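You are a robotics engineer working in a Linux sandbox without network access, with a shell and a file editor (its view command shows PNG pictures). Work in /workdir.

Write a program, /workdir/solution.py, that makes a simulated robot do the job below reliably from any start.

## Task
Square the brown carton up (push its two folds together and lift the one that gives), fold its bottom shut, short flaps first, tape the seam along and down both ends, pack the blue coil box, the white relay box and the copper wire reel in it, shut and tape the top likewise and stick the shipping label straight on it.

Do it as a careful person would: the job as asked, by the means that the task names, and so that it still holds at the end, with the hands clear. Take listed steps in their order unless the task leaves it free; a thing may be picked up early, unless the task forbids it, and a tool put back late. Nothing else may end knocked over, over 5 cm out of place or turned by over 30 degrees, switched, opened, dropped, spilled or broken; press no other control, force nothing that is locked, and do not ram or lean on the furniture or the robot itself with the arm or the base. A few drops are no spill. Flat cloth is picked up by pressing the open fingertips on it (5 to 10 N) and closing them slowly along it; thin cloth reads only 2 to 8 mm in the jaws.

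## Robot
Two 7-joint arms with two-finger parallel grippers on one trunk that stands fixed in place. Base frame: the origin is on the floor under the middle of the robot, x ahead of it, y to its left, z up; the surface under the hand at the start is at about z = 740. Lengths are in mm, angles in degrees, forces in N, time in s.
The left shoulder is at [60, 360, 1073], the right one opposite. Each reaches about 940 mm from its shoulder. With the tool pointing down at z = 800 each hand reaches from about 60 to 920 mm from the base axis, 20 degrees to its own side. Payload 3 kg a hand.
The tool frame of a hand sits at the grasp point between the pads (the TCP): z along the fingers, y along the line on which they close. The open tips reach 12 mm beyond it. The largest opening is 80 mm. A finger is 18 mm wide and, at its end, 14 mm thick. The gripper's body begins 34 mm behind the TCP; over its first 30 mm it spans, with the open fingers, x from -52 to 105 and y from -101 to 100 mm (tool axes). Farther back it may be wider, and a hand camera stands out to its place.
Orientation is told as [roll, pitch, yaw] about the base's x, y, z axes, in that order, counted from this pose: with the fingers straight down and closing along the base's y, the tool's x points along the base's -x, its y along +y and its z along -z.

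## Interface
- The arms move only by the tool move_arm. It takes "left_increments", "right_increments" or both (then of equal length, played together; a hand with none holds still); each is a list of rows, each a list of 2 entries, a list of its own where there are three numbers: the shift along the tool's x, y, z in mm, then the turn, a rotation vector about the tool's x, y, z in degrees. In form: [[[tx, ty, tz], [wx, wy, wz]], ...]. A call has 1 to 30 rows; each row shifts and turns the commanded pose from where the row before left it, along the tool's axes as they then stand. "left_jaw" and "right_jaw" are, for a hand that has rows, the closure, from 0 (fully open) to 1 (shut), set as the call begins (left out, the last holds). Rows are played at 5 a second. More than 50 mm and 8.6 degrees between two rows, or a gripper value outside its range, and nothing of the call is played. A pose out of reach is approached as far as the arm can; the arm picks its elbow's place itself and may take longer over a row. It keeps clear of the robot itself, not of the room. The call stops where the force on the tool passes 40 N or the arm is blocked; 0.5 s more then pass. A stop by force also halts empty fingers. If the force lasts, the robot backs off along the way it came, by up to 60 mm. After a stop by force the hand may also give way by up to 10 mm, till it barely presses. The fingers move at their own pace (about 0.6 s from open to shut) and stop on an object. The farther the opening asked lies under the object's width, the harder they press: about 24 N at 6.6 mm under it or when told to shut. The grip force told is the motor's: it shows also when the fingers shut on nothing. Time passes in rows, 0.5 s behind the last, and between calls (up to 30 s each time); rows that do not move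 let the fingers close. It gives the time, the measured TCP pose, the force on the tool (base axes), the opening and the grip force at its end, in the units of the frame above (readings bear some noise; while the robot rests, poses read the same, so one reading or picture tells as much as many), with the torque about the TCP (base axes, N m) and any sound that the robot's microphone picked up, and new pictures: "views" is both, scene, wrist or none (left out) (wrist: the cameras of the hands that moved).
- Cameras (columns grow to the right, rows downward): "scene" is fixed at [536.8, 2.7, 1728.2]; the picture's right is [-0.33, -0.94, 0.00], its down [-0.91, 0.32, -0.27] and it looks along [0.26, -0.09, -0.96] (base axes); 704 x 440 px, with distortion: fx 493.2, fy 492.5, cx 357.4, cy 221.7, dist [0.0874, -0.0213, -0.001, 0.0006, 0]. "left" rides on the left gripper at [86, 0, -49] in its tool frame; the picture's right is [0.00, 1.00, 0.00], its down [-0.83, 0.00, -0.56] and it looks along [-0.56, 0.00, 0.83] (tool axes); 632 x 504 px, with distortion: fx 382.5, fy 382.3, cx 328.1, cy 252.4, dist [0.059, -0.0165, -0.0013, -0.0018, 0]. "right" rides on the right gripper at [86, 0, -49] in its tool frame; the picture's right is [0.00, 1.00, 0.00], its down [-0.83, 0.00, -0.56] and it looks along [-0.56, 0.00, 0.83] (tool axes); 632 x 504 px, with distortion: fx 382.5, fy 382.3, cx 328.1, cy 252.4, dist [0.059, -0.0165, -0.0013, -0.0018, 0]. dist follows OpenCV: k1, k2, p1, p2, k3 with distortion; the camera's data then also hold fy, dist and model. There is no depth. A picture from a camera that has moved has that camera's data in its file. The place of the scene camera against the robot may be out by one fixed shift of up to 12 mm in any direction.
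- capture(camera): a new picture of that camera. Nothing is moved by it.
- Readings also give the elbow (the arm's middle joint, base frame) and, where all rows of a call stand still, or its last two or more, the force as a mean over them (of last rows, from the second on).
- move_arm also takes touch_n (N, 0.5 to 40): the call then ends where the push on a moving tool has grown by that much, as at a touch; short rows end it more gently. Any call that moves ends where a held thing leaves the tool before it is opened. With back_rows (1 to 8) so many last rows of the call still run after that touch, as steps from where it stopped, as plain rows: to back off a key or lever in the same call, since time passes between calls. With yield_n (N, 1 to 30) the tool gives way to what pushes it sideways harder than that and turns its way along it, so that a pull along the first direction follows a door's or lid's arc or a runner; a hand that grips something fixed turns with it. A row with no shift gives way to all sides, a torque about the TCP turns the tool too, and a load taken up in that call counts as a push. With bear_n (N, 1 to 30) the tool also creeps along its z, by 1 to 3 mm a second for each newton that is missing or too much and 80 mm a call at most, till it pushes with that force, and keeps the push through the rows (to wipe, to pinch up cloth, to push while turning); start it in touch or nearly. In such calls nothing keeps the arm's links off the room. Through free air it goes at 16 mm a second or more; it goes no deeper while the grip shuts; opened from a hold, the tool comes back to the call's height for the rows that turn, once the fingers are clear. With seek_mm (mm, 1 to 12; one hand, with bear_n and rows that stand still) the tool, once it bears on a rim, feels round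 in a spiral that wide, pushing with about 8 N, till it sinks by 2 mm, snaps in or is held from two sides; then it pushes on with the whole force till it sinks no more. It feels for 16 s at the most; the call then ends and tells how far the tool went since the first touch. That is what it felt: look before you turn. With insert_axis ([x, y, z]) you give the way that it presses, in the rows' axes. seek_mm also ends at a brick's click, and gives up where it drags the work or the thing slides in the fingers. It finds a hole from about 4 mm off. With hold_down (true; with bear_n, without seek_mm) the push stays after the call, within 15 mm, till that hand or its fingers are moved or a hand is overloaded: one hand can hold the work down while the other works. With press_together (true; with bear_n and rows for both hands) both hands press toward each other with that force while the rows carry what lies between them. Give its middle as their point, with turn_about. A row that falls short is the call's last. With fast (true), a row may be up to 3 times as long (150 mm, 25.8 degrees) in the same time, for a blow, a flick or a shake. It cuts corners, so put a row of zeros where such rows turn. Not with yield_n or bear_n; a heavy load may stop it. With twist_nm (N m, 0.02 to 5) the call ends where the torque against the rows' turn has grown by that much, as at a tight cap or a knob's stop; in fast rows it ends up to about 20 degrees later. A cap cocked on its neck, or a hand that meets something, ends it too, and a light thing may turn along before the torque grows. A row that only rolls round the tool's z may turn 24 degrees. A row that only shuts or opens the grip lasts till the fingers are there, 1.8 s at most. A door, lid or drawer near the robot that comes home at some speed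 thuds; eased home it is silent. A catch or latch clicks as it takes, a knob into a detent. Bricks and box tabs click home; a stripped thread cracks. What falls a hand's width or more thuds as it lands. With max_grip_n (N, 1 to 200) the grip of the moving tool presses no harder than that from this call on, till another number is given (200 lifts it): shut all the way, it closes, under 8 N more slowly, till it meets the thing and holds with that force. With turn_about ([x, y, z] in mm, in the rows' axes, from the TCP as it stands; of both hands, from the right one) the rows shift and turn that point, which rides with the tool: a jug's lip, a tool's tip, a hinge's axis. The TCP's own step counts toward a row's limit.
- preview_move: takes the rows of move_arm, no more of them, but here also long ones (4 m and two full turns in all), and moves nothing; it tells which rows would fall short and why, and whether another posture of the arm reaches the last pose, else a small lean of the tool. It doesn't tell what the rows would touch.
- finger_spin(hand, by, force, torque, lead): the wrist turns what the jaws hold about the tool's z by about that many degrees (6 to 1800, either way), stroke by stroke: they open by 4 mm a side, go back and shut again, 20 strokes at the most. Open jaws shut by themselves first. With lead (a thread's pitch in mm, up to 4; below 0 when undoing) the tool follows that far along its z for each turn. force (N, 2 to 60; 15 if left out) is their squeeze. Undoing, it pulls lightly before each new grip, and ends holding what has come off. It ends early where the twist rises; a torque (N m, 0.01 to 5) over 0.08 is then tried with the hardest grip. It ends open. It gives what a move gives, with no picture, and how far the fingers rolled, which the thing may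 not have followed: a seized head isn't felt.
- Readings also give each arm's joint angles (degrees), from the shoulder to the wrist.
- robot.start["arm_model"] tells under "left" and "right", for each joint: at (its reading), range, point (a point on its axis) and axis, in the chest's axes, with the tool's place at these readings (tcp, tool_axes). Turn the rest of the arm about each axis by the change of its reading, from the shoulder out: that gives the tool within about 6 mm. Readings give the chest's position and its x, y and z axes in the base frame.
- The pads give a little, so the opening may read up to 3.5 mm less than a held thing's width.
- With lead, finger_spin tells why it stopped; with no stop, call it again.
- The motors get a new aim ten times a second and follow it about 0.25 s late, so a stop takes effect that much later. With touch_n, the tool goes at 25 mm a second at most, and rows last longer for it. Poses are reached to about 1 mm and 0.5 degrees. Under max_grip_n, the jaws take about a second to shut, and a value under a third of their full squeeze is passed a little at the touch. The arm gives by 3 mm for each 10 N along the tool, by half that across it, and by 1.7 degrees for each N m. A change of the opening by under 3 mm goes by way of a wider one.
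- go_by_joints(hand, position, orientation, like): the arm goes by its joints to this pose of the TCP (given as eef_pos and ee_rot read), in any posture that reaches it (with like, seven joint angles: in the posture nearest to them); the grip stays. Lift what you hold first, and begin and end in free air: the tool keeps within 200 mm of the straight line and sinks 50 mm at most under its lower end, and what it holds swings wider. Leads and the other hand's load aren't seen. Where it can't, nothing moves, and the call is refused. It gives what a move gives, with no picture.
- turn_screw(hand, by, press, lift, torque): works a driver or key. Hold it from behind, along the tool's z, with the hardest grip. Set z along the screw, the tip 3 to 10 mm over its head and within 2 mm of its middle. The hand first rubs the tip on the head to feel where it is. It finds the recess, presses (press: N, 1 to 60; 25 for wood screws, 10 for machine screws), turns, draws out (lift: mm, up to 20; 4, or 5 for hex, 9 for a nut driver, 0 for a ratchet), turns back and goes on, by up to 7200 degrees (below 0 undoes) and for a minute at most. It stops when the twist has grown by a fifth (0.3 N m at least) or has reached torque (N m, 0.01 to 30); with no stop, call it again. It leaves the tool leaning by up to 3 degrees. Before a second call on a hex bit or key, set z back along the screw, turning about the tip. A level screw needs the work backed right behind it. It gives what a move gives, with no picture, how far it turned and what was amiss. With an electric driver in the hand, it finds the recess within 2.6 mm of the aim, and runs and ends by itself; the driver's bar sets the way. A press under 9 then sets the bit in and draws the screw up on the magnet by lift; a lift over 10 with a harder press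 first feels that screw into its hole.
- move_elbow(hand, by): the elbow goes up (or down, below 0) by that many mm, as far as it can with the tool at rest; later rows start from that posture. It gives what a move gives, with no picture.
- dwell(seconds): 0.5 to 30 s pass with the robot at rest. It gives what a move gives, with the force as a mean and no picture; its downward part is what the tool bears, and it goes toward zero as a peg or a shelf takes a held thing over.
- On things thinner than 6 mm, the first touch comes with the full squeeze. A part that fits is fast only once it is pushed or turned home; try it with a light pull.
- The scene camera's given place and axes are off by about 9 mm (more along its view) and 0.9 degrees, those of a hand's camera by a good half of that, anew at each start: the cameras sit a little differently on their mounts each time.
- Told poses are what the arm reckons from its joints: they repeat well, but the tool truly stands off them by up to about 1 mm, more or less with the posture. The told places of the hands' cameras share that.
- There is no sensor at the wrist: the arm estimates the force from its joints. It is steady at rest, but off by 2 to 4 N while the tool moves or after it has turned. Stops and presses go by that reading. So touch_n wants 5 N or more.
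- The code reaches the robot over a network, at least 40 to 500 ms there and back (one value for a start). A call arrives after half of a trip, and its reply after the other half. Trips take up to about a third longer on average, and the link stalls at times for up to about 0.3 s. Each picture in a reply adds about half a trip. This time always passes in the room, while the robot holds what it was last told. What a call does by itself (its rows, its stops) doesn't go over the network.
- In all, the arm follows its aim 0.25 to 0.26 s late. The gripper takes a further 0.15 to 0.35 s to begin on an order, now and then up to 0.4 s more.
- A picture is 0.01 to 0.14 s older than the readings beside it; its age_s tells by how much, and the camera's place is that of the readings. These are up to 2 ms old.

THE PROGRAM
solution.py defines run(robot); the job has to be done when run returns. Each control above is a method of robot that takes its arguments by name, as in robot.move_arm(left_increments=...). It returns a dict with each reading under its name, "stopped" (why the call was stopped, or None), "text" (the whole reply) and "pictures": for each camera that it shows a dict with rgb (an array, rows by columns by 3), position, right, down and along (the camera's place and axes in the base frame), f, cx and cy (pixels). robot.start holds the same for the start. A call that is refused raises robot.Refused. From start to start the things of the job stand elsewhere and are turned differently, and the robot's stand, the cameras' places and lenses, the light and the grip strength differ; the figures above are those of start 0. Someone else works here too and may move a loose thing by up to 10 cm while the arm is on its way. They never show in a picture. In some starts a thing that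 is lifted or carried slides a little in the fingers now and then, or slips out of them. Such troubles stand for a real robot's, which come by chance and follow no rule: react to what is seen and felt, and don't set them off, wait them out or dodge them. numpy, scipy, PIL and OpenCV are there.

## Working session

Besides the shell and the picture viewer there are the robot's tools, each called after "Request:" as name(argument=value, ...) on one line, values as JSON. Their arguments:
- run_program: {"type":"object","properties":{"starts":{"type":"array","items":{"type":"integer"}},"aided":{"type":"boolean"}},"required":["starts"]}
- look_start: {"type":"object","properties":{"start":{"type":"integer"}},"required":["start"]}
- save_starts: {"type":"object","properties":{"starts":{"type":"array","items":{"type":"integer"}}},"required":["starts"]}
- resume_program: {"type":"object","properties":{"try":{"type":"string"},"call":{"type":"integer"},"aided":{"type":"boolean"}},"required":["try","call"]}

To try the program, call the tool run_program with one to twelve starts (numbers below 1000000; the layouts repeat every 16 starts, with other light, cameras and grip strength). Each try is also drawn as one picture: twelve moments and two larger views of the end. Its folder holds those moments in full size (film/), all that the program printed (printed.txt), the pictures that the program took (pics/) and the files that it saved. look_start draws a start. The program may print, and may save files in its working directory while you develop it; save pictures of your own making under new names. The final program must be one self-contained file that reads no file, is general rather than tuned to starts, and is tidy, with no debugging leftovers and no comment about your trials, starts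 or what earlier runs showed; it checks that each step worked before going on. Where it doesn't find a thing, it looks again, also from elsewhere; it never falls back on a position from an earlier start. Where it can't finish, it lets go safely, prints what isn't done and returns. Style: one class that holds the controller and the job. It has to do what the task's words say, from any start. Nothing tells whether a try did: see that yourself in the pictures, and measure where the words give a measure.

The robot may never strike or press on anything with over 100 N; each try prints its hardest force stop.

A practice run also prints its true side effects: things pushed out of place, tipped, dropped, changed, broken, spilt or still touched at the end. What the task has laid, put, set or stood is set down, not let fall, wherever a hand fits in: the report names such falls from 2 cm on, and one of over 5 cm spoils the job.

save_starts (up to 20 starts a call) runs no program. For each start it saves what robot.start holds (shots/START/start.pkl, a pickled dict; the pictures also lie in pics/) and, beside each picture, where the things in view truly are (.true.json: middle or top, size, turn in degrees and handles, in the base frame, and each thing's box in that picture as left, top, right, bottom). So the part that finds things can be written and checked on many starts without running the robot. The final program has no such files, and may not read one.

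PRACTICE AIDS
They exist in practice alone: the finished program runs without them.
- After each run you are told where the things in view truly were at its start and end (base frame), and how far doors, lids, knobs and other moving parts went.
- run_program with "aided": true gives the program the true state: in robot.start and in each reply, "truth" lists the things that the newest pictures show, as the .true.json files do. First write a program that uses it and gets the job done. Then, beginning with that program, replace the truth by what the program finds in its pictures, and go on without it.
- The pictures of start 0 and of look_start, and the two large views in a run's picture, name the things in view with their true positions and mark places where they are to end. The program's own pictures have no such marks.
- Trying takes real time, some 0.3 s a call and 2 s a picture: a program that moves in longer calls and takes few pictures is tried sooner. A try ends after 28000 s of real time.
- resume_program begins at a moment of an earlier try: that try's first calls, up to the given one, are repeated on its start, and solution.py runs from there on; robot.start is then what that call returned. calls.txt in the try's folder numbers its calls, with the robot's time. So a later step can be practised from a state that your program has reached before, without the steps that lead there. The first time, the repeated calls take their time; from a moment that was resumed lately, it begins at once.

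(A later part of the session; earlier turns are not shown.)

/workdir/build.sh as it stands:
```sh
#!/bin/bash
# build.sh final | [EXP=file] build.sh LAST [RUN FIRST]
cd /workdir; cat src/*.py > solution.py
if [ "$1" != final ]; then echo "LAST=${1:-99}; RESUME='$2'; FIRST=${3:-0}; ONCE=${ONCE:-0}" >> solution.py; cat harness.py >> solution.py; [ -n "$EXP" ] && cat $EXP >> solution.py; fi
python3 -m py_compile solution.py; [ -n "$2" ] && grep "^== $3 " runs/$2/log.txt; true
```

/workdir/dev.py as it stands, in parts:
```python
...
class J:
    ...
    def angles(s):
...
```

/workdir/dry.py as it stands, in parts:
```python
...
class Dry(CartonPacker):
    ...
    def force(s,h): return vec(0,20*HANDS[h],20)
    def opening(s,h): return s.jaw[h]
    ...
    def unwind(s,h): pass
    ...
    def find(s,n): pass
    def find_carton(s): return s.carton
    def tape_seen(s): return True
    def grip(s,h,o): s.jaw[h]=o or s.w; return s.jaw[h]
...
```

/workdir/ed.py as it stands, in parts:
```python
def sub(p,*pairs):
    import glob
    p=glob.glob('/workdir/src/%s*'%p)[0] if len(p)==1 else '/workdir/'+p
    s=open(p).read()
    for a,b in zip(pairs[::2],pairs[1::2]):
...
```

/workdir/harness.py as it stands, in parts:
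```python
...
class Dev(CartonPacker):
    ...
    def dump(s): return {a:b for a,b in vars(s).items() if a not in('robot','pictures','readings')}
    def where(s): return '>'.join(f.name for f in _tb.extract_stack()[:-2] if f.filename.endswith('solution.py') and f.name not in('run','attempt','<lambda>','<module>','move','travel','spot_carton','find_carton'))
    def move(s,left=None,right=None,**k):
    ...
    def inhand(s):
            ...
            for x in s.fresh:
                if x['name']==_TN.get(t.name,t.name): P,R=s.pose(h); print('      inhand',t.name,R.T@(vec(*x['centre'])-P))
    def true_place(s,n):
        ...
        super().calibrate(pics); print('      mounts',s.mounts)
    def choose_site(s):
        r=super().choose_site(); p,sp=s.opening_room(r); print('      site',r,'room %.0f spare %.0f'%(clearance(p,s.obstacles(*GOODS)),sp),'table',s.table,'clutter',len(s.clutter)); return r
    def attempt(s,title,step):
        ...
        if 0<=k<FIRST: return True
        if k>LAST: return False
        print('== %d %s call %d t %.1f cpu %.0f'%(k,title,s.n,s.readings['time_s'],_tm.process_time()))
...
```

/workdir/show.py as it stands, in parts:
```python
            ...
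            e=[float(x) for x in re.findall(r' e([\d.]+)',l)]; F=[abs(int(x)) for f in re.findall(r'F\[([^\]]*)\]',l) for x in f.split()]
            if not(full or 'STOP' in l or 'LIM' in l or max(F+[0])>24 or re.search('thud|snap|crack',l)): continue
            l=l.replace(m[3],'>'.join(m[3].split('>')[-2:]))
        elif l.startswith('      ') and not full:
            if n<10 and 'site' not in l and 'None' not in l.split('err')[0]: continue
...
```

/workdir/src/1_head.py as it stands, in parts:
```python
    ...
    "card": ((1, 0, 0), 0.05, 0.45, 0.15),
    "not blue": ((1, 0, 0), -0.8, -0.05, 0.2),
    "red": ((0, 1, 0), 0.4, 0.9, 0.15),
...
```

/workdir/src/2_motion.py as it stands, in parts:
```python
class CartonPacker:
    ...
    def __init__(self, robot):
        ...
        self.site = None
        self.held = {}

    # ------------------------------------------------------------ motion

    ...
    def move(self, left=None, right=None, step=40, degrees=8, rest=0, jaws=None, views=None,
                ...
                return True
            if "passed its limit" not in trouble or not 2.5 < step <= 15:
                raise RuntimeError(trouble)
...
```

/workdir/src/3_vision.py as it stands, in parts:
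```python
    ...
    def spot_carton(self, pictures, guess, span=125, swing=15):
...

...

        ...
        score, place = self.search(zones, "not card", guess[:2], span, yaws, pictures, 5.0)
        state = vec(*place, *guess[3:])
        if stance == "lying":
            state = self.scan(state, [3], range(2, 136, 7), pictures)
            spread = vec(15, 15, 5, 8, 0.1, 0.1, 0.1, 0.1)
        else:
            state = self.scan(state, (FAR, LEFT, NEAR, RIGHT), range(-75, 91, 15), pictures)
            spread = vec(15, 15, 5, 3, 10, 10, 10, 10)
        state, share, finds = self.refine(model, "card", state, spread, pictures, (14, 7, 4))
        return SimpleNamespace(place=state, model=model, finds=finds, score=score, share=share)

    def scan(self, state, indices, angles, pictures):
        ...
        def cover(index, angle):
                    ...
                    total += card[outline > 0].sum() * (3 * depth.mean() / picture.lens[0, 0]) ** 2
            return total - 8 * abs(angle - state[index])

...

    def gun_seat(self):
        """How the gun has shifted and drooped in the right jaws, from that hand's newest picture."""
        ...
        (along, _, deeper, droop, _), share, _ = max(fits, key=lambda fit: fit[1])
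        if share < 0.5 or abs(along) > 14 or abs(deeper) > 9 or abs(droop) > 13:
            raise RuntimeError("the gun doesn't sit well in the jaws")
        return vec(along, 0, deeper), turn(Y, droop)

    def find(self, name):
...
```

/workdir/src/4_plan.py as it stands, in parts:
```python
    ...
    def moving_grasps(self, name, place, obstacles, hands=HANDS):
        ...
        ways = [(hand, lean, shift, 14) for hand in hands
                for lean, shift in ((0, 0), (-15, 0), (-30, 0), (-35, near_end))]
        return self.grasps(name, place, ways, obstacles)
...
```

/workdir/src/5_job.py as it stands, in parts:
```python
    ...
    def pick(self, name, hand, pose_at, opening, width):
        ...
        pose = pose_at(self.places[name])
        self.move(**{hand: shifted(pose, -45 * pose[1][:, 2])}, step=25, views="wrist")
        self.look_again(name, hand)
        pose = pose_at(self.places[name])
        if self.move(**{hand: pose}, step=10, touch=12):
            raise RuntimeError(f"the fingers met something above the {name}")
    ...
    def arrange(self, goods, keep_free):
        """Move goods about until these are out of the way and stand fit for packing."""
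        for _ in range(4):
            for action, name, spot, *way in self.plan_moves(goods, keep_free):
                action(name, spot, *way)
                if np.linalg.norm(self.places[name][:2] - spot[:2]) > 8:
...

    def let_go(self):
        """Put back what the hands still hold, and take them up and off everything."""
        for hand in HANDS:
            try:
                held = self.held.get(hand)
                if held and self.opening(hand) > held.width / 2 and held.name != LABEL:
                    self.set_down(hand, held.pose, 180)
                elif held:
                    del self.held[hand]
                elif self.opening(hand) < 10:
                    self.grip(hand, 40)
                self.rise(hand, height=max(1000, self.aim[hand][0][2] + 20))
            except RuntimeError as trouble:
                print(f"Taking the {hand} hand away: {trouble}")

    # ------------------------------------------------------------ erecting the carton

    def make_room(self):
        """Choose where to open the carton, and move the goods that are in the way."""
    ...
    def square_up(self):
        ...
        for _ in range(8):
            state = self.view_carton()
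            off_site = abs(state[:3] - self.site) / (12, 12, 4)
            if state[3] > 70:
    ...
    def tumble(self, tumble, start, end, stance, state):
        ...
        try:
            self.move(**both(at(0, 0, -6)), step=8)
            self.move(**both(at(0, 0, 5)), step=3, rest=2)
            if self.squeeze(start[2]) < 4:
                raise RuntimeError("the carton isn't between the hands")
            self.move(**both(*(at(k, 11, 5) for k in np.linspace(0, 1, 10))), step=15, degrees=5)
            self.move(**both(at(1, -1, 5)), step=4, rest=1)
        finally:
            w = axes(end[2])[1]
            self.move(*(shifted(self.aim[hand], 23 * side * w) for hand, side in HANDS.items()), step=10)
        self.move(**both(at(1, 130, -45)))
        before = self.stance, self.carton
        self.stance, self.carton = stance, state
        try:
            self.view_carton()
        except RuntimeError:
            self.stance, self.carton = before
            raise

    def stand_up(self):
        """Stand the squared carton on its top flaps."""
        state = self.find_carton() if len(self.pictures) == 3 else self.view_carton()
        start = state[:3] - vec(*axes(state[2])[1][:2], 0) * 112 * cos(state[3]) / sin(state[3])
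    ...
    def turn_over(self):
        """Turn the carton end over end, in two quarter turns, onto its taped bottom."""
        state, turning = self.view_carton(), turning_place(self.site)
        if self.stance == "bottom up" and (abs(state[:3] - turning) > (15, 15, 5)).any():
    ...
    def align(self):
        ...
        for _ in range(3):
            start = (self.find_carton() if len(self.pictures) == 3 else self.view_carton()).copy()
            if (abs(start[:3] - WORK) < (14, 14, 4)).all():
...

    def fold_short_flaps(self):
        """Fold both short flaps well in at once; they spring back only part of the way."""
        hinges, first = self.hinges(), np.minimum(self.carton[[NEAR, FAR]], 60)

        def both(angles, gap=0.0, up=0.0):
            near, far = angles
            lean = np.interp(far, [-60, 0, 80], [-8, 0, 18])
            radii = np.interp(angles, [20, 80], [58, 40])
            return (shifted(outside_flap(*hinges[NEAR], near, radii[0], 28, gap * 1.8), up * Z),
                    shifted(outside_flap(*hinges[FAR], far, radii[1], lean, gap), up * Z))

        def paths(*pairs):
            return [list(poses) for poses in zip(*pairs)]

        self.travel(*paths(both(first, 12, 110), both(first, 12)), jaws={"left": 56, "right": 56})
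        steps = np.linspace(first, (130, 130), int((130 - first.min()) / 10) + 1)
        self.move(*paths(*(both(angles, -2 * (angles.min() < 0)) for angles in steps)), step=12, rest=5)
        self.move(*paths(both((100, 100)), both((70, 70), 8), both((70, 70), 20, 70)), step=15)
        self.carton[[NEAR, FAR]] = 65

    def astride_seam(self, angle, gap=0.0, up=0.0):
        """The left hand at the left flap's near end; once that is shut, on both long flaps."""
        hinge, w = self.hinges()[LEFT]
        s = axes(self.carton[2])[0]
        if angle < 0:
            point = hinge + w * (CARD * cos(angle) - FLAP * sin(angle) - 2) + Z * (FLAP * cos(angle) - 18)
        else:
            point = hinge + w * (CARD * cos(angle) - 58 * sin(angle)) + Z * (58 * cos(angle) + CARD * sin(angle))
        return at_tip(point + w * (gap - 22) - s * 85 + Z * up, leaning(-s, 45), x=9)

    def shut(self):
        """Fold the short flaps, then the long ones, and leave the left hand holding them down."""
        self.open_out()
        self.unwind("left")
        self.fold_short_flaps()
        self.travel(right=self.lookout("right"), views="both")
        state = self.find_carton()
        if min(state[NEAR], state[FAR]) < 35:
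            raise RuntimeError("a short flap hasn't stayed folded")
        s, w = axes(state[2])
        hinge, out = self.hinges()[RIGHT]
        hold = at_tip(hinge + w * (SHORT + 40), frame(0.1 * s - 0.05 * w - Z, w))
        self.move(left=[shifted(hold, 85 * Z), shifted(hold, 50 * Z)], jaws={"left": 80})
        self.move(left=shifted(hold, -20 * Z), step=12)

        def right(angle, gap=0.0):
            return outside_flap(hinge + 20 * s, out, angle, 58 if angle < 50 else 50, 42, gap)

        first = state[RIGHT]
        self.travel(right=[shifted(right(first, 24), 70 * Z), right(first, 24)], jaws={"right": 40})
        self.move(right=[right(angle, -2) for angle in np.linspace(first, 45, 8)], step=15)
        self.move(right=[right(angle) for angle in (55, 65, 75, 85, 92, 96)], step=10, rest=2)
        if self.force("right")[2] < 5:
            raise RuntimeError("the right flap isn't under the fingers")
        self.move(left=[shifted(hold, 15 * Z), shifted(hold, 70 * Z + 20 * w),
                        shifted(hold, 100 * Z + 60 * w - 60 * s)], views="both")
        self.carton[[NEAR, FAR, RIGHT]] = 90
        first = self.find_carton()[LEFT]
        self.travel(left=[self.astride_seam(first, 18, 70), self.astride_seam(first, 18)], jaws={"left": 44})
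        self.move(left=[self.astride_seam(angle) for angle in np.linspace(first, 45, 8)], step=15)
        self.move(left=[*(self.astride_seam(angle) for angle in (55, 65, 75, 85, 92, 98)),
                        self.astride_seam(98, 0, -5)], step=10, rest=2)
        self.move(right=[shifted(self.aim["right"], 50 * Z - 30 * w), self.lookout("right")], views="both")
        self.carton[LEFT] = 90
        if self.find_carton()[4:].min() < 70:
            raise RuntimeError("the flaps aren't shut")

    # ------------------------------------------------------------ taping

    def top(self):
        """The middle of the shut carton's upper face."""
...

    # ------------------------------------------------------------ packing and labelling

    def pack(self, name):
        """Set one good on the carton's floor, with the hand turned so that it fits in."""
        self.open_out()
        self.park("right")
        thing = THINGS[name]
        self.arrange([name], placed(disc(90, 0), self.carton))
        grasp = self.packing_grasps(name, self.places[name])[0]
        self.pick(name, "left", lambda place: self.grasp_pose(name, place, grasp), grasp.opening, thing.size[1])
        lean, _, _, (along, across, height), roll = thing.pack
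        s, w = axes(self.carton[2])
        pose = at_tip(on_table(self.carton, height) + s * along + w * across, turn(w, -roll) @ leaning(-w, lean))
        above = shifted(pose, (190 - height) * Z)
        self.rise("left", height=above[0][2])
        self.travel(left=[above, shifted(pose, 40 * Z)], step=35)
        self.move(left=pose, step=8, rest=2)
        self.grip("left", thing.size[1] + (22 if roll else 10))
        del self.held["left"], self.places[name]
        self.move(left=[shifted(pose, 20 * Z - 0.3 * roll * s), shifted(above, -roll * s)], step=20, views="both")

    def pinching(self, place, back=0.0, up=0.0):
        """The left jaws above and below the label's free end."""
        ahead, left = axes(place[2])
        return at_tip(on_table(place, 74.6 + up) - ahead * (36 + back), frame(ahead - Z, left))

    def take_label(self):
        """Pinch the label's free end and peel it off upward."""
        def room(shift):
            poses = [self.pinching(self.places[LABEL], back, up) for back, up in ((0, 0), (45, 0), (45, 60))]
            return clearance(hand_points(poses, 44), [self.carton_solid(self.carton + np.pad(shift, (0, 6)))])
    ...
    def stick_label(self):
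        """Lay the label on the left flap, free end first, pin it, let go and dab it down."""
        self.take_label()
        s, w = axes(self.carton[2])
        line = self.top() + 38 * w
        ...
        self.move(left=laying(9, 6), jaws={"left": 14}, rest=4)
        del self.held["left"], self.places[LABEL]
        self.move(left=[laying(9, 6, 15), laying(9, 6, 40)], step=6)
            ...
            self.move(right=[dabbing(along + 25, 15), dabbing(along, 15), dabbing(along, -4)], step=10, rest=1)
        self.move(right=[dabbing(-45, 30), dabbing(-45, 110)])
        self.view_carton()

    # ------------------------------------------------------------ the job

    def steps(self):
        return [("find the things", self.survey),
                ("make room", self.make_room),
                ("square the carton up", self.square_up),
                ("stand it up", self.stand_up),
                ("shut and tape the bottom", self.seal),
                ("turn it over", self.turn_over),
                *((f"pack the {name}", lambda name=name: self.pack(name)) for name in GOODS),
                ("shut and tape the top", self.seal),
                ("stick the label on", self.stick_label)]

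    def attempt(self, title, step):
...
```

```bash
cd /workdir; python3 - <<'E'
from ed import sub
sub('3','''        if share < 0.5 or abs(along) > 14 or abs(deeper) > 9 or abs(droop) > 13:
            raise RuntimeError("the gun doesn't sit well in the jaws")
        return vec(along, 0, deeper), turn(Y, droop)
''','''        if share < 0.45 or abs(along) > 9 or abs(deeper) > 8 or abs(droop) > 13:
            raise RuntimeError("the gun doesn't sit well in the jaws")
        return deeper * Z, turn(Y, droop)

    def tape_cover(self, start, along, length, normal):
        """The share of a line on the carton that the newest pictures show under tape."""
        across = np.arange(-60, 61, 4)
        grid = (start + np.arange(0, length, 4)[:, None, None] * along
                + across[:, None] * axes(self.carton[2])[1])
        taped, shown = np.zeros((2, len(grid)), bool)
        for picture in self.pictures.values():
            colours, seen = self.sample(picture, grid)
            bare, middle = seen & (abs(across) > 42), abs(across) < 5
            if bare.any() and unit(picture.eye - grid.mean(axis=(0, 1))) @ normal > 0.2:
                tape = seen & (colours[..., 0] > np.median(colours[bare, 0]) + 0.15)
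                taped |= tape[:, middle].all(axis=1)
                shown |= seen[:, middle].all(axis=1)
        return taped.sum() / max(shown.sum(), 0.6 * len(grid))
''',
'''        state = vec(*place, *guess[3:])
        if stance == "lying":
            state = self.scan(state, [3], range(2, 136, 7), pictures)
            spread = vec(15, 15, 5, 8, 0.1, 0.1, 0.1, 0.1)
        else:
            state = self.scan(state, (FAR, LEFT, NEAR, RIGHT), range(-75, 91, 15), pictures)
            spread = vec(15, 15, 5, 3, 10, 10, 10, 10)
''','''        state = vec(*place, *guess[3:])
        if stance == "lying":
            spread = vec(15, 15, 5, 8, 0.1, 0.1, 0.1, 0.1)
            state = self.scan(state, [3], range(2, 136, 7), pictures)
        else:
            spread = vec(15, 15, 5, 3, 10, 10, 10, 10)
            state[:4] = self.refine(model, "card", state, spread, pictures, (10,))[0][:4]
            state = self.scan(state, (FAR, LEFT, NEAR, RIGHT), range(-75, 91, 15), pictures)
''','return total - 8 * abs(angle - state[index])','return total - 14 * abs(angle - state[index])',
'''    def gun_seat(self):''','''    def carton_now(self):
        """The carton's state from the newest pictures if all cameras have just seen it, or a new view."""
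        at_lookout = all(np.linalg.norm(self.aim[hand][0] - self.lookout(hand)[0]) < 10 for hand in HANDS)
        return self.find_carton() if at_lookout and len(self.pictures) == 3 else self.view_carton()

    def gun_seat(self):''')
sub('1','''    "not blue": ((1, 0, 0), -0.8''','''    "not card": ((-1, 0, 0), -0.45, -0.05, 0.15),
    "not blue": ((1, 0, 0), -0.8''','        self.held = {}\n','        self.held = {}\n        self.gun_home = None\n')
sub('2','''            if "passed its limit" not in''','''            if "left the tool" in trouble:
                self.held = {hand: held for hand, held in self.held.items() if self.opening(hand) > 10}
            if "passed its limit" not in''')
sub('4','for lean, shift in ((0, 0), (-15, 0), (-30, 0), (-35, near_end))]','for lean, shift in ((0, 0), (-15, 0), (-30, 0), (-35, near_end), (-50, 1.25 * near_end))]')
s=open('src/5_job.py').read()
s=s.replace('(self.find_carton() if len(self.pictures) == 3 else self.view_carton())','self.carton_now()').replace('self.find_carton() if len(self.pictures) == 3 else self.view_carton()','self.carton_now()')
open('src/5_job.py','w').write(s)
sub('5','''        self.move(**{hand: shifted(pose, -45 * pose[1][:, 2])}, step=25, views="wrist")
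        self.look_again(name, hand)
        pose = pose_at(self.places[name])
''','''        self.move(**{hand: shifted(pose, -45 * pose[1][:, 2])}, step=25, views="wrist" if name in GOODS else None)
        if name in GOODS:
            self.look_again(name, hand)
            pose = pose_at(self.places[name])
''',
('    def let_go','    # ------------------------------------------------------------ erecting'),'''    def let_go(self):
        """Put back what the hands still hold, but for the sticky label, and take them up and away."""
        for hand in HANDS:
            held = self.held.get(hand)
            try:
                if held and self.opening(hand) < held.width / 2:
                    del self.held[hand]
                elif held and held.name == GUN:
                    self.put_gun_back()
                elif held and held.name in GOODS:
                    self.set_down(hand, held.pose, 180)
                if hand not in self.held and self.opening(hand) < 10:
                    self.grip(hand, 40)
                self.rise(hand, height=max(1000, self.aim[hand][0][2] + 20))
            except RuntimeError as trouble:
                print(f"Taking the {hand} hand away: {trouble}")

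''',
('        try:\n            self.move(**both(at(0, 0, -6))','    def stand_up'),'''        try:
            self.move(**both(at(0, 0, -6)), step=8)
            self.move(**both(at(0, 0, 5)), step=3, rest=2)
            if self.squeeze(start[2]) < 4:
                raise RuntimeError("the carton isn't between the hands")
            self.move(**both(*(at(k, 11, 5) for k in np.linspace(0, 1, 10))), step=15, degrees=5)
            self.move(**both(at(1, -1, 5)), step=4, rest=1)
        except RuntimeError as trouble:
            print(f"Turning the carton: {trouble}")
        apart = {hand: side * axes(end[2])[1] for hand, side in HANDS.items()}
        self.move(**{hand: shifted(self.aim[hand], 23 * apart[hand]) for hand in HANDS}, step=10)
        self.move(**{hand: shifted(self.aim[hand], 27 * apart[hand] + 130 * Z) for hand in HANDS})
        before = self.stance, self.carton
        self.stance, self.carton = stance, state
        try:
            self.view_carton()
        except RuntimeError:
            self.stance, self.carton = before
            raise

''',
'''        state, turning = self.view_carton(), turning_place(self.site)''','''        state, turning = self.carton_now(), turning_place(self.site)''',
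('    def fold_short_flaps','    def astride_seam'),'''    def fold_short_flaps(self):
        """Fold both short flaps well in at once; they spring back only part of the way."""
        hinges, first = self.hinges(), np.minimum(self.carton[[NEAR, FAR]], 60)

        def both(angles, gap=0.0, up=0.0):
            near, far = angles
            lean = np.interp(far, [-60, 0, 80], [-8, 0, 18])
            radii = np.interp(angles, [20, 80], [58, 40])
            return (shifted(outside_flap(*hinges[NEAR], near, radii[0], 28, gap * 1.8), up * Z),
                    shifted(outside_flap(*hinges[FAR], far, radii[1], lean, gap), up * Z))

        def paths(*pairs):
            return [list(poses) for poses in zip(*pairs)]

        self.travel(*paths(both(first, 12, 110), both(first, 12)), jaws={"left": 56, "right": 56})
        steps = np.linspace(first, (130, 130), int((130 - first.min()) / 10) + 1)
        self.move(*paths(*(both(angles, -2 * (angles.min() < 0)) for angles in steps)), step=12, rest=5)
        self.move(*paths(both((100, 100)), both((70, 70), 8), both((70, 70), 20, 70)), step=15)
        self.carton[[NEAR, FAR]] = 65
        self.travel(right=self.lookout("right"), views="both")
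        if self.find_carton()[[NEAR, FAR]].min() < 35:
            raise RuntimeError("a short flap hasn't stayed folded")

    def fold_right_flap(self):
        """Fold the right long flap down and keep the right hand on it."""
        hinge, out = self.hinges()[RIGHT]
        first = min(self.carton[RIGHT], 80)

        def at(angle, gap=0.0):
            return outside_flap(hinge + 20 * axes(self.carton[2])[0], out, angle, 58 if angle < 50 else 50, 42, gap)

        self.travel(right=[shifted(at(first, 24), 70 * Z), at(first, 24)], jaws={"right": 40})
        self.move(right=[at(angle, -2 * (angle < 50)) for angle in (*np.arange(first, 88, 11), 92, 96)],
                  step=12, rest=2)
        if self.force("right")[2] < 4:
            raise RuntimeError("the right flap isn't under the fingers")
        self.carton[[NEAR, FAR, RIGHT]] = 90

''',
('    def shut(self)','    # ------------------------------------------------------------ packing and'),'''    def shut(self):
        """Fold the short flaps, then the long ones, and leave the left hand holding them down."""
        if self.carton_now()[4:].min() > 25:
            self.fold_right_flap()
        else:
            self.open_out()
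            self.unwind("left")
            self.fold_short_flaps()
            s, w = axes(self.carton[2])
            hold = at_tip(self.hinges()[LEFT][0] - 35 * w, frame(0.1 * s - 0.05 * w - Z, w))
            self.move(left=[shifted(hold, 85 * Z), shifted(hold, 50 * Z)], jaws={"left": 80})
            self.move(left=shifted(hold, -20 * Z), step=12)
            self.fold_right_flap()
            self.move(left=[shifted(hold, 15 * Z), shifted(hold, 70 * Z + 20 * w),
                            shifted(hold, 100 * Z + 60 * w - 60 * s)], views="both")
            self.find_carton()
        first = min(self.carton[LEFT], 80)
        self.travel(left=[self.astride_seam(first, 18, 70), self.astride_seam(first, 18, max(first / 4, 0))],
                    jaws={"left": 44})
        self.move(left=[*(self.astride_seam(angle) for angle in (*np.arange(first, 88, 11), 92, 98)),
                        self.astride_seam(98, 0, -5)], step=12, rest=2)
        self.move(right=[shifted(self.aim["right"], 50 * Z - 30 * axes(self.carton[2])[1]),
                         self.lookout("right")], views="both")
        self.carton[LEFT] = 90
        if self.find_carton()[4:].min() < 70:
            raise RuntimeError("the flaps aren't shut")

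    # ------------------------------------------------------------ taping

    def top(self):
        """The middle of the shut carton's upper face."""
        return vec(*self.carton[:2], MIDDLE[self.stance] + LONG_WALL + CARD / 2)

    def beyond_far_end(self):
        """Two poses that lead the gun, nose down, from the right to above the carton's far end."""
        above = [rolling(self.top(), self.carton[2], 138, 20, 90, pitch, 0) for pitch in (80, 88)]
        return [shifted(above[0], -150 * axes(self.carton[2])[1]), above[1]]

    def take_gun(self):
        def grasp(place):
            return on_table(place, 28.6), leaning(-axes(place[2])[0], 0)

        self.travel(right=(vec(560, -500, 1050), TOOL_DOWN))
        self.unwind("right")
        self.pick(GUN, "right", grasp, 60, 22.5)
        self.gun_home = self.gun_home or (self.places[GUN], self.aim["right"])
        self.rise("right", height=970)
        self.move(right=self.beyond_far_end(), step=30, degrees=6, views="wrist")

    def put_gun_back(self):
        """Take the gun back over the carton, the way that it came, and lay it where it was."""
        place, pose = self.gun_home
        if self.aim["right"][1][2, 2] > -0.5:
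            middle = shifted(rolling(self.top(), self.carton[2], 0, 100, 0, 70, 0), -90 * axes(self.carton[2])[1])
            self.move(right=[shifted(self.aim["right"], 40 * Z), middle, self.beyond_far_end()[0],
                             within_reach("right", shifted(pose, 230 * Z))], step=35, degrees=7)
        self.set_down("right", pose, 150)
        self.places[GUN], self.gun_home = place, None

    def roll_tape(self):
        """Run the gun up the far end, along the seam and down the near end, and cut the tape."""
        top, yaw, far, near = self.top(), self.carton[2], LONG + CARD, -LONG - CARD
        s, w = axes(yaw)
        offset, droop = self.gun_seat()
        snug = self.opening("right")

        def at(*point):
            position, rotation = rolling(top, yaw, *point)
            return position - rotation @ droop.T @ offset, rotation @ droop.T

        def roll(*points):
            """Returns the torque with which the gun then twists in the jaws."""
            self.move(right=[at(*point) for point in points], step=8, degrees=4, rest=3)
            return vec(*self.readings["right_wrist_torque"]) @ w

        self.call("move_elbow", hand="right", by=150)
        self.move(right=[at(138, 0, 90, 88, 0), at(126, -44, 90, 88, 0)], step=20)
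        for press in (9, 11, 13, 16):
            if roll((far, -44, 90, 88, press)) < -0.7 or "rip" in self.heard or self.opening("right") > snug + 1.2:
                break
        roll((far, -3, 90, 88, press + 1))
        roll(*((far, 0, slope, 76 + slope / 9, 9) for slope in (70, 45, 20, 0)),
             (105, 0, 0, 75, 11), (60, 0, 0, 70, 11), (0, 0, 0, 65, 10))
        if "rip" not in self.heard:
            raise RuntimeError("the tape doesn't run off the roll")
        pin = outside_flap(top - CARD * Z + SHORT * w - 20 * s, w, 90, 22, 32)
        self.move(left=[shifted(self.aim["left"], 37 * Z - 10 * s),
                        shifted(self.aim["left"], 52 * Z + 110 * w - 20 * s), shifted(pin, 40 * Z)],
                  jaws={"left": 40})
        self.move(left=shifted(pin, -7 * Z), step=10)
        roll((-50, 0, 0, 55, 9), (-105, 0, 0, 46, 9))
        twist = roll(*((near, 0, -slope, 45 - slope / 18, 7) for slope in (0, 20, 40, 60, 75, 90)))
        while twist < 0.05 and near > -130:  # the roller still hangs on the corner
            near -= 4
            twist = roll((near, -2, -90, 40, 7))
        for press in (19, 23, 27):
            if roll((near, -8, -90, 38, press - 7), (near, -16, -90, 36, press)) > 0.55:
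                break
        roll((near, -38, -90, 36, press))
        for pitch in (40, 44, 48, 52):
            roll((near, -38, -90, pitch, press - 3))
            if "snap" in self.heard:
                break
        self.move(right=[at(-135, -45, -90, pitch, 0), at(-170, -40, -90, pitch, 0),
                         shifted(at(-168, 60, -90, 50, 0), -50 * w)], step=20)
        self.move(left=[shifted(pin, 50 * Z + 30 * w), self.lookout("left")])

    def taped(self):
        """Whether tape is seen along the whole seam and down both ends."""
        if self.carton_now()[4:].min() < 75:
            return False
        top, (s, w), end = self.top(), axes(self.carton[2]), LONG + CARD
        if self.tape_cover(top - 102 * s, s, 204, Z) < 0.9:
            return False
        self.travel(looking(top - 250 * s + 40 * w + 90 * Z, top - end * s - 20 * Z),
                    looking(top + 220 * s - 90 * w + 90 * Z, top + end * s - 20 * Z), views="wrist")
        tails = [self.tape_cover(top + side * end * s - 10 * Z, -Z, 28, side * s) for side in (1, -1)]
        self.rise(*HANDS, height=1050)
        return min(tails) > 0.8

    def seal(self):
        """Shut the flaps on top and tape them, unless that is seen to be done."""
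        if self.taped():
            return
        self.shut()
        self.take_gun()
        self.roll_tape()
        self.put_gun_back()
        if not self.taped():
            raise RuntimeError("the tape doesn't cover the seam and both ends")

''',
('    def pack(self','    def pinching'),'''    def pack(self, name):
        """Set one good on the carton's floor, with the hand turned so that it fits in."""
        self.open_out()
        self.park("right")
        thing = THINGS[name]
        if name not in self.places:
            self.find(name)
        self.arrange([name], placed(disc(90, 0), self.carton))
        grasp = self.packing_grasps(name, self.places[name])[0]
        self.pick(name, "left", lambda place: self.grasp_pose(name, place, grasp), grasp.opening, thing.size[1])
        lean, shift, _, (along, across, height), roll = thing.pack
        s, w = axes(self.carton[2])
        pose = at_tip(on_table(self.carton, height) + s * along + w * across, turn(w, -roll) @ leaning(-w, lean))
        above = shifted(pose, (190 - height) * Z)
        self.rise("left", height=above[0][2])
        self.travel(left=[above, shifted(pose, 30 * Z)], step=35)
        self.move(left=pose, step=6, touch=14)
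        self.grip("left", thing.size[1] + (22 if roll else 10))
        del self.held["left"], self.places[name]
        self.move(left=[shifted(pose, 20 * Z - 0.3 * roll * s), shifted(above, -roll * s)], step=20, views="both")
        lid = 0.7 * plate(*thing.size[:2], 0) + (thing.size[2] + 5) * Z
        middle = on_table(self.carton) + s * along + w * (across - shift)
        score, _ = self.search(lambda place: [("not card", [placed(lid, place)])], "any", middle[:2], 18,
                               [self.carton[2] + 90], [self.pictures["left"]], 3.0)
        if score < 0.5:
            raise RuntimeError(f"the {name} isn't seen in the carton")

''',
'''        self.take_label()
        s, w = axes(self.carton[2])''','''        if "left" not in self.held:
            self.take_label()
        s, w = axes(self.carton[2])''',
'del self.held["left"], self.places[LABEL]','del self.held["left"]',
'''        self.move(right=[dabbing(-45, 30), dabbing(-45, 110)])
        self.view_carton()
''','''        self.move(right=[dabbing(-45, 30), dabbing(-45, 110)])
        if not self.labelled():
            raise RuntimeError("the label isn't seen straight on the top")

    def labelled(self):
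        """Whether the whole label is seen on the carton's top, in line with the seam."""
        state, pictures = self.carton_now(), list(self.pictures.values())

        def model(place):
            return [placed(plate(100, 64, self.top()[2] - TABLE), place)]

        score, place = self.search(lambda place: [("light", model(place))], "any", state[:2], 60,
                                   state[2] + np.arange(-20, 21, 5), pictures, 3.0)
        place, share, _ = self.refine(model, "not card", place, vec(10, 10, 6), pictures, (10, 5, 2))
        return score > 0.5 and share > 0.5 and abs(place[2] - state[2]) < 8
''','''        state = self.view_carton()
        w = axes(state[2])[1][:2]''','''        state = self.carton_now()
        w = axes(state[2])[1][:2]''',
'for _ in range(4):\n            try:\n                step()','for _ in range(5):\n            try:\n                step()')
sub('harness.py','    def choose_site','''    def tape_cover(s,*a):
        r=super().tape_cover(*a); print('      !tape %.2f'%r); return r
    def refine(s,m,f,*a):
        r=super().refine(m,f,*a)
        if s.where().split('>')[-2] in('gun_seat','labelled') or 'gun_seat' in s.where(): print('      !fit',r[0],'%.2f'%r[1])
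        return r
    def search(s,*a):
        r=super().search(*a)
        if s.where().split('>')[-1] in('pack','labelled'): print('      !search %.2f'%r[0],r[1])
        return r
    def choose_site''',"s.where().split('>')[-2] in('gun_seat','labelled') or 'gun_seat' in s.where()","len(a[0])!=8 and s.where().split('>')[-1] in('gun_seat','labelled')",
"print('      inhand',t.name,R.T@(vec(*x['centre'])-P))","print('      !inhand',t.name,R.T@(vec(*x['centre'])-P),R.T@(vec(*x['handles'][0])-P) if x.get('handles') else '')")
sub('show.py',"        elif l.startswith('      ') and not full:","        elif l.startswith('      !'): l='%d'%n+l\n        elif l.startswith('      ') and not full:",
"if not(full or 'STOP' in l or 'LIM' in l or max(F+[0])>24","if not(full or 'STOP' in l or re.search(r'LIM(?!5=-1[56]|7=-20[0-5])',l) or max(F+[0])>30")
E
./build.sh final; cat > ttest.py <<'E'
from rec import *
for run,n in(('053_start9',102),('053_start6',113)):
    j=load(run,n); top,(s,w),end=j.top(),axes(j.carton[2]),LONG+CARD
    print(j.tape_cover(top-102*s,s,204,Z),j.tape_cover(top-end*s-10*Z,-Z,28,-s))
    g=top-end*s+np.arange(-10,-70,-8)[:,None,None]*Z+np.arange(-60,61,12)[:,None]*w
    print((j.sample(j.pictures['left'],g)[0][...,0]*100).astype(int))
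j=load('053_start13',72); print(j.find_carton())
E
python3 ttest.py; sed -i 's/    def tape_seen(s): return True/    def taped(s): s.tp=not getattr(s,"tp",True); s.view_carton(); return s.tp\n    def gun_seat(s): return 0*Z,np.eye(3)\n    def search(s,*a): return 1,None\n    def labelled(s): return True\n    def squeeze(s,y): return 10/; s/^        return False$/        s.heard="rip snap"; s.pictures={"left":0}; s.readings["right_wrist_torque"]=[.3,.6,0]; return False/' dry.py; python3 dry.py 0 13
```

```text
0.9791666666666666 0.5714285714285714
[[ 2 37 38 38 77 78 85 80 41 42 40]
 [ 1 38 38 38 76 80 83 85 41 39 40]
 [ 2 38 36 35 45 46 59 70 39 38 41]
 [ 3 36 39 38 36 36 40 40 44 43 40]
 [ 3 36 39 37 40 37 40 40 36 40 39]
 [ 2 36 36 39 37 37 38 43 40 41 39]
 [ 2 37 37 38 39 37 41 38 38 40 38]
 [ 2 34 35 37 37 36 39 38 39 38 40]]
0.6862745098039216 0.0
[[39 37 39 41 40 36 36 39 37 38 38]
 [37 38 39 39 37 38 38 37 40 40 40]
 [37 38 38 39 40 39 39 39 38 38 41]
 [37 39 39 38 40 38 37 39 39 40 38]
 [36 38 38 39 37 38 39 41 40 39 39]
 [37 39 36 40 38 39 39 38 39 38 39]
 [37 37 38 37 39 38 38 39 38 39 38]
 [37 36 38 39 38 39 38 40 37 39 37]]
[ 656.5 -171.3  -89.9   89.     6.8    3.6    3.    -3.4]
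drag:1232 l goods 0:-5 13:-4
drag:1233 l goods 0:4 13:-4
pop_open:1316 l table 0:12 13:12
pop_open:1317 l table 0:9 13:9
pop_open:1317 r table 0:10 13:10
pop_open:1320 l table 0:9 13:9
pop_open:1328 l table 0:9 13:9
pop_open:1332 l table 0:11 13:11
overfold:1341 l table 0:11 13:11
overfold:1342 l table 0:9 13:9
overfold:1343 l table 0:9 13:9
overfold:1346 l table 0:9 13:9
splay:1450 l reach 0:12 13:12
splay:1453 l reach 0:10 13:10
fold_short_flaps:1478 r reach 0:12 13:12
shut:1515 hands 0:4 13:4
shut:1518 hands 0:6 13:6
shut:1523 hands 0:1 13:1
shut:1524 hands 0:-3 13:-3
shut:1526 hands 0:3 13:3
roll_tape:1563 hands 0:2 13:2
roll_tape:1566 hands 0:-3 13:-3
take_label:1645 l feeder 0:2 13:2
stick_label:1665 r reach 0:8 13:8
stick_label:1666 hands 0:0 13:0
stick_label:1667 hands 0:7 13:7
stick_label:1669 hands 0:11 13:11
stick_label:1673 hands 0:4 13:4
pick:1193 l feeder 13:10
pick:1187 r reach 13:12
pick:1193 r reach 13:7
set_down:1205 r reach 13:10
set_down:1206 r reach 13:7
set_down:1209 r reach 13:11
drag:1234 l goods 13:6
roll_tape:1557 r reach 13:-13Traceback (most recent call last):
  File "<stdin>", line 46, in <module>
  File "/workdir/ed.py", line 9, in sub
    assert a in s,(p,a); s=s.replace(a,b)
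           ^^^^^^
AssertionError: ('/workdir/src/1_head.py', '        self.held = {}\n')
```

```bash
cd /workdir; ls /tmp/bash_jobs.$UID/ | tail -3; d=$(ls -td /tmp/bash_jobs.$UID/*/ | sed -n 2p); ls $d; tail -c 200 src/1_head.py | cat -A | tail -4; head -c 300 src/2_motion.py; grep -n "self.held = " src/*
```

```text
647d7c1aaebe
__pycache__
build.sh
ctest.py
dev.py
dry.py
ed.py
exp1.py
gtest.py
guns.json
harness.py
kin.py
last.sh
layouts.py
m.sh
mont.py
mtest.py
pall.sh
pdraw.py
pics
ptest.py
rec.py
rtest.py
runs
shots
show.py
solution.py
src
start0
t.py
tools_sheet.py
ttest.py
vis.py
vtest.py
    "dark": ((-1, 0, -1), -0.5, 1.4, 0.2),$
}$
$
$
class CartonPacker:
    """The controller of both arms, the vision and the job.

    A step that goes wrong raises RuntimeError; it is then tried again from what is seen.
    """

    def __init__(self, robot):
        self.robot = robot
        self.readings = robot.start
        self.aim = {hand: src/2_motion.py:21:        self.held = {}
```

```bash
cd /workdir; cat > ed.py <<'E'
def sub(p,*pairs):
    import glob
    p=glob.glob('/workdir/src/%s*'%p)[0] if len(p)==1 else '/workdir/'+p
    s=open(p).read()
    for a,b in zip(pairs[::2],pairs[1::2]):
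        try:
            if isinstance(a,tuple):
                i=s.index(a[0]); k=s.index(a[1],i) if a[1] else len(s); s=s[:i]+b+s[k:]
            else:
                s.index(a); s=s.replace(a,b)
        except ValueError: print('NOT FOUND',p,repr(a)[:150])
    open(p,'w').write(s)
E
cat > /tmp/e.py <<'E'
from ed import sub
sub('1','''    "not blue": ((1, 0, 0), -0.8''','''    "not card": ((-1, 0, 0), -0.45, -0.05, 0.15),
    "not blue": ((1, 0, 0), -0.8''')
sub('2','        self.held = {}\n','        self.held = {}\n        self.gun_home = None\n','''            if "passed its limit" not in''','''            if "left the tool" in trouble:
                self.held = {hand: held for hand, held in self.held.items() if self.opening(hand) > 10}
            if "passed its limit" not in''')
sub('4','for lean, shift in ((0, 0), (-15, 0), (-30, 0), (-35, near_end))]','for lean, shift in ((0, 0), (-15, 0), (-30, 0), (-35, near_end), (-50, 1.25 * near_end))]')
sub('5','(self.find_carton() if len(self.pictures) == 3 else self.view_carton())','self.carton_now()','self.find_carton() if len(self.pictures) == 3 else self.view_carton()','self.carton_now()',
'''        self.move(**{hand: shifted(pose, -45 * pose[1][:, 2])}, step=25, views="wrist")
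        self.look_again(name, hand)
        pose = pose_at(self.places[name])
''','''        self.move(**{hand: shifted(pose, -45 * pose[1][:, 2])}, step=25, views="wrist" if name in GOODS else None)
        if name in GOODS:
            self.look_again(name, hand)
            pose = pose_at(self.places[name])
''',
('    def let_go','    # ------------------------------------------------------------ erecting'),'''    def let_go(self):
        """Put back what the hands still hold, but for the sticky label, and take them up and away."""
        for hand in HANDS:
            held = self.held.get(hand)
            try:
                if held and self.opening(hand) < held.width / 2:
                    del self.held[hand]
                elif held and held.name == GUN:
                    self.put_gun_back()
                elif held and held.name in GOODS:
                    self.set_down(hand, held.pose, 180)
                if hand not in self.held and self.opening(hand) < 10:
                    self.grip(hand, 40)
                self.rise(hand, height=max(1000, self.aim[hand][0][2] + 20))
            except RuntimeError as trouble:
                print(f"Taking the {hand} hand away: {trouble}")

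''',
('        try:\n            self.move(**both(at(0, 0, -6))','    def stand_up'),'''        try:
            self.move(**both(at(0, 0, -6)), step=8)
            self.move(**both(at(0, 0, 5)), step=3, rest=2)
            if self.squeeze(start[2]) < 4:
                raise RuntimeError("the carton isn't between the hands")
            self.move(**both(*(at(k, 11, 5) for k in np.linspace(0, 1, 10))), step=15, degrees=5)
            self.move(**both(at(1, -1, 5)), step=4, rest=1)
        except RuntimeError as trouble:
            print(f"Turning the carton: {trouble}")
        apart = {hand: side * axes(end[2])[1] for hand, side in HANDS.items()}
        self.move(**{hand: shifted(self.aim[hand], 23 * apart[hand]) for hand in HANDS}, step=10)
        self.move(**{hand: shifted(self.aim[hand], 27 * apart[hand] + 130 * Z) for hand in HANDS})
        before = self.stance, self.carton
        self.stance, self.carton = stance, state
        try:
            self.view_carton()
        except RuntimeError:
            self.stance, self.carton = before
            raise

''',
'''        state, turning = self.view_carton(), turning_place(self.site)''','''        state, turning = self.carton_now(), turning_place(self.site)''',
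'''        self.carton[[NEAR, FAR]] = 65

''','''        self.carton[[NEAR, FAR]] = 65
        self.travel(right=self.lookout("right"), views="both")
        if self.find_carton()[[NEAR, FAR]].min() < 35:
            raise RuntimeError("a short flap hasn't stayed folded")

    def fold_right_flap(self):
        """Fold the right long flap down and keep the right hand on it."""
        hinge, out = self.hinges()[RIGHT]
        first = min(self.carton[RIGHT], 80)

        def at(angle, gap=0.0):
            return outside_flap(hinge + 20 * axes(self.carton[2])[0], out, angle, 58 if angle < 50 else 50, 42, gap)

        self.travel(right=[shifted(at(first, 24), 70 * Z), at(first, 24)], jaws={"right": 40})
        self.move(right=[at(angle, -2 * (angle < 50)) for angle in (*np.arange(first, 88, 11), 92, 96)],
                  step=12, rest=2)
        if self.force("right")[2] < 4:
            raise RuntimeError("the right flap isn't under the fingers")
        self.carton[[NEAR, FAR, RIGHT]] = 90

''',
('    def shut(self)','    # ------------------------------------------------------------ packing and'),'''    def shut(self):
        """Fold the short flaps, then the long ones, and leave the left hand holding them down."""
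        if self.carton_now()[4:].min() > 25:
            self.fold_right_flap()
        else:
            self.open_out()
            self.unwind("left")
            self.fold_short_flaps()
            s, w = axes(self.carton[2])
            hold = at_tip(self.hinges()[LEFT][0] - 35 * w, frame(0.1 * s - 0.05 * w - Z, w))
            self.move(left=[shifted(hold, 85 * Z), shifted(hold, 50 * Z)], jaws={"left": 80})
            self.move(left=shifted(hold, -20 * Z), step=12)
            self.fold_right_flap()
            self.move(left=[shifted(hold, 15 * Z), shifted(hold, 70 * Z + 20 * w),
                            shifted(hold, 100 * Z + 60 * w - 60 * s)], views="both")
            self.find_carton()
        first = min(self.carton[LEFT], 80)
        self.travel(left=[self.astride_seam(first, 18, 70), self.astride_seam(first, 18, max(first / 4, 0))],
                    jaws={"left": 44})
        self.move(left=[*(self.astride_seam(angle) for angle in (*np.arange(first, 88, 11), 92, 98)),
                        self.astride_seam(98, 0, -5)], step=12, rest=2)
        self.move(right=[shifted(self.aim["right"], 50 * Z - 30 * axes(self.carton[2])[1]),
                         self.lookout("right")], views="both")
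        self.carton[LEFT] = 90
        if self.find_carton()[4:].min() < 70:
            raise RuntimeError("the flaps aren't shut")

    # ------------------------------------------------------------ taping

    def top(self):
        """The middle of the shut carton's upper face."""
        return vec(*self.carton[:2], MIDDLE[self.stance] + LONG_WALL + CARD / 2)

    def beyond_far_end(self):
        """Two poses that lead the gun, nose down, from the right to above the carton's far end."""
        above = [rolling(self.top(), self.carton[2], 138, 20, 90, pitch, 0) for pitch in (80, 88)]
        return [shifted(above[0], -150 * axes(self.carton[2])[1]), above[1]]

    def take_gun(self):
        def grasp(place):
            return on_table(place, 28.6), leaning(-axes(place[2])[0], 0)

        self.travel(right=(vec(560, -500, 1050), TOOL_DOWN))
        self.unwind("right")
        self.pick(GUN, "right", grasp, 60, 22.5)
        self.gun_home = self.gun_home or (self.places[GUN], self.aim["right"])
        self.rise("right", height=970)
        self.move(right=self.beyond_far_end(), step=30, degrees=6, views="wrist")

    def put_gun_back(self):
        """Take the gun back over the carton, the way that it came, and lay it where it was."""
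        place, pose = self.gun_home
        if self.aim["right"][1][2, 2] > -0.5:
            middle = shifted(rolling(self.top(), self.carton[2], 0, 100, 0, 70, 0), -90 * axes(self.carton[2])[1])
            self.move(right=[shifted(self.aim["right"], 40 * Z), middle, self.beyond_far_end()[0],
                             within_reach("right", shifted(pose, 230 * Z))], step=35, degrees=7)
        self.set_down("right", pose, 150)
        self.places[GUN], self.gun_home = place, None

    def roll_tape(self):
        """Run the gun up the far end, along the seam and down the near end, and cut the tape."""
        top, yaw, far, near = self.top(), self.carton[2], LONG + CARD, -LONG - CARD
        s, w = axes(yaw)
        offset, droop = self.gun_seat()
        snug = self.opening("right")

        def at(*point):
            position, rotation = rolling(top, yaw, *point)
            return position - rotation @ droop.T @ offset, rotation @ droop.T

        def roll(*points):
            """Returns the torque with which the gun then twists in the jaws."""
            self.move(right=[at(*point) for point in points], step=8, degrees=4, rest=3)
            return vec(*self.readings["right_wrist_torque"]) @ w

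        self.call("move_elbow", hand="right", by=150)
        self.move(right=[at(138, 0, 90, 88, 0), at(126, -44, 90, 88, 0)], step=20)
        for press in (9, 11, 13, 16):
            if roll((far, -44, 90, 88, press)) < -0.7 or "rip" in self.heard or self.opening("right") > snug + 1.2:
                break
        roll((far, -3, 90, 88, press + 1))
        roll(*((far, 0, slope, 76 + slope / 9, 9) for slope in (70, 45, 20, 0)),
             (105, 0, 0, 75, 11), (60, 0, 0, 70, 11), (0, 0, 0, 65, 10))
        if "rip" not in self.heard:
            raise RuntimeError("the tape doesn't run off the roll")
        pin = outside_flap(top - CARD * Z + SHORT * w - 20 * s, w, 90, 22, 32)
        self.move(left=[shifted(self.aim["left"], 37 * Z - 10 * s),
                        shifted(self.aim["left"], 52 * Z + 110 * w - 20 * s), shifted(pin, 40 * Z)],
                  jaws={"left": 40})
        self.move(left=shifted(pin, -7 * Z), step=10)
        roll((-50, 0, 0, 55, 9), (-105, 0, 0, 46, 9))
        twist = roll(*((near, 0, -slope, 45 - slope / 18, 7) for slope in (0, 20, 40, 60, 75, 90)))
        while twist < 0.05 and near > -130:  # the roller still hangs on the corner
            near -= 4
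            twist = roll((near, -2, -90, 40, 7))
        for press in (19, 23, 27):
            if roll((near, -8, -90, 38, press - 7), (near, -16, -90, 36, press)) > 0.55:
                break
        roll((near, -38, -90, 36, press))
        for pitch in (40, 44, 48, 52):
            roll((near, -38, -90, pitch, press - 3))
            if "snap" in self.heard:
                break
        self.move(right=[at(-135, -45, -90, pitch, 0), at(-170, -40, -90, pitch, 0),
                         shifted(at(-168, 60, -90, 50, 0), -50 * w)], step=20)
        self.move(left=[shifted(pin, 50 * Z + 30 * w), self.lookout("left")])

    def taped(self):
        """Whether tape is seen along the whole seam and down both ends."""
        if self.carton_now()[4:].min() < 75:
            return False
        top, (s, w), end = self.top(), axes(self.carton[2]), LONG + CARD
        if self.tape_cover(top - 102 * s, s, 204, Z) < 0.9:
            return False
        self.travel(looking(top - 250 * s + 40 * w + 90 * Z, top - end * s - 20 * Z),
                    looking(top + 220 * s - 90 * w + 90 * Z, top + end * s - 20 * Z), views="wrist")
        tails = [self.tape_cover(top + side * end * s - 10 * Z, -Z, 28, side * s) for side in (1, -1)]
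        self.rise(*HANDS, height=1050)
        return min(tails) > 0.8

    def seal(self):
        """Shut the flaps on top and tape them, unless that is seen to be done."""
        if self.taped():
            return
        self.shut()
        self.take_gun()
        self.roll_tape()
        self.put_gun_back()
        if not self.taped():
            raise RuntimeError("the tape doesn't cover the seam and both ends")

''',
('    def pack(self','    def pinching'),'''    def pack(self, name):
        """Set one good on the carton's floor, with the hand turned so that it fits in."""
        self.open_out()
        self.park("right")
        thing = THINGS[name]
        if name not in self.places:
            self.find(name)
        self.arrange([name], placed(disc(90, 0), self.carton))
        grasp = self.packing_grasps(name, self.places[name])[0]
        self.pick(name, "left", lambda place: self.grasp_pose(name, place, grasp), grasp.opening, thing.size[1])
        lean, shift, _, (along, across, height), roll = thing.pack
        s, w = axes(self.carton[2])
        pose = at_tip(on_table(self.carton, height) + s * along + w * across, turn(w, -roll) @ leaning(-w, lean))
        above = shifted(pose, (190 - height) * Z)
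        self.rise("left", height=above[0][2])
        self.travel(left=[above, shifted(pose, 30 * Z)], step=35)
        self.move(left=pose, step=6, touch=14)
        self.grip("left", thing.size[1] + (22 if roll else 10))
        del self.held["left"], self.places[name]
        self.move(left=[shifted(pose, 20 * Z - 0.3 * roll * s), shifted(above, -roll * s)], step=20, views="both")
        lid = 0.7 * plate(*thing.size[:2], 0) + (thing.size[2] + 5) * Z
        middle = on_table(self.carton) + s * along + w * (across - shift)
        score, _ = self.search(lambda place: [("not card", [placed(lid, place)])], "any", middle[:2], 18,
                               [self.carton[2] + 90], [self.pictures["left"]], 3.0)
        if score < 0.5:
            raise RuntimeError(f"the {name} isn't seen in the carton")

''',
'''        self.take_label()
        s, w = axes(self.carton[2])''','''        if "left" not in self.held:
            self.take_label()
        s, w = axes(self.carton[2])''',
'del self.held["left"], self.places[LABEL]','del self.held["left"]',
'''        self.move(right=[dabbing(-45, 30), dabbing(-45, 110)])
        self.view_carton()
''','''        self.move(right=[dabbing(-45, 30), dabbing(-45, 110)])
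        if not self.labelled():
            raise RuntimeError("the label isn't seen straight on the top")

    def labelled(self):
        """Whether the whole label is seen on the carton's top, in line with the seam."""
        state = self.carton_now()
        pictures = list(self.pictures.values())

        def model(place):
            return [placed(plate(100, 64, self.top()[2] - TABLE), place)]

        score, place = self.search(lambda place: [("light", model(place))], "any", state[:2], 60,
                                   state[2] + np.arange(-20, 21, 5), pictures, 3.0)
        place, share, _ = self.refine(model, "not card", place, vec(10, 10, 6), pictures, (10, 5, 2))
        return score > 0.5 and share > 0.5 and abs(place[2] - state[2]) < 8
''','''        state = self.view_carton()
        w = axes(state[2])[1][:2]''','''        state = self.carton_now()
        w = axes(state[2])[1][:2]''',
'for _ in range(4):\n            try:\n                step()','for _ in range(5):\n            try:\n                step()')
sub('harness.py','    def choose_site','''    def tape_cover(s,*a):
        r=super().tape_cover(*a); print('      !tape %.2f'%r); return r
    def refine(s,m,f,*a):
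        r=super().refine(m,f,*a)
        if len(a[0])!=8 and s.where().split('>')[-1] in('gun_seat','labelled'): print('      !fit',r[0],'%.2f'%r[1])
        return r
    def search(s,*a):
        r=super().search(*a)
        if s.where().split('>')[-1] in('pack','labelled') and a[1]=='any': print('      !search %.2f'%r[0],r[1])
        return r
    def choose_site''',"'spot_carton','find_carton'","'spot_carton','find_carton','refine','search','carton_now'",
"print('      inhand',t.name,R.T@(vec(*x['centre'])-P))","print('      !inhand',t.name,R.T@(vec(*x['centre'])-P),R.T@(vec(*x['handles'][0])-P) if x.get('handles') else '')")
sub('show.py',"        elif l.startswith('      ') and not full:","        elif l.startswith('      !'): l='%d'%n+l\n        elif l.startswith('      ') and not full:",
"if not(full or 'STOP' in l or 'LIM' in l or max(F+[0])>24","if not(full or 'STOP' in l or re.search(r'LIM(?!5=-1[56]|7=-20[0-5])',l) or max(F+[0])>30")
E
PYTHONPATH=. python3 /tmp/e.py; ./build.sh final; python3 dry.py 0 13 | grep -v "table"
```

```text
drag:1237 l goods 0:-5 13:-4
drag:1238 l goods 0:4 13:-4
splay:1458 l reach 0:12 13:12
splay:1461 l reach 0:10 13:10
fold_short_flaps:1486 r reach 0:12 13:12
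fold_right_flap:1504 hands 0:4 13:4
shut:1533 hands 0:6 13:6
shut:1539 hands 0:-3 13:-3
shut:1541 hands 0:3 13:3
roll_tape:1601 hands 0:1 13:1
roll_tape:1606 hands 0:-3 13:-3
take_label:1704 l feeder 0:2 13:2
stick_label:1725 r reach 0:8 13:8
stick_label:1726 hands 0:0 13:0
stick_label:1727 hands 0:7 13:7
stick_label:1729 hands 0:11 13:11
stick_label:1733 hands 0:4 13:4
pick:1198 l feeder 13:10
pick:1191 r reach 13:12
pick:1198 r reach 13:7
set_down:1210 r reach 13:10
set_down:1211 r reach 13:7
set_down:1214 r reach 13:11
take_gun:1567 r reach 13:-13
put_gun_back:1574 r reach 13:-14
drag:1237 l feeder 13:1
drag:1238 l feeder 13:1
drag:1239 l feeder 13:10
drag:1239 l goods 13:4
```

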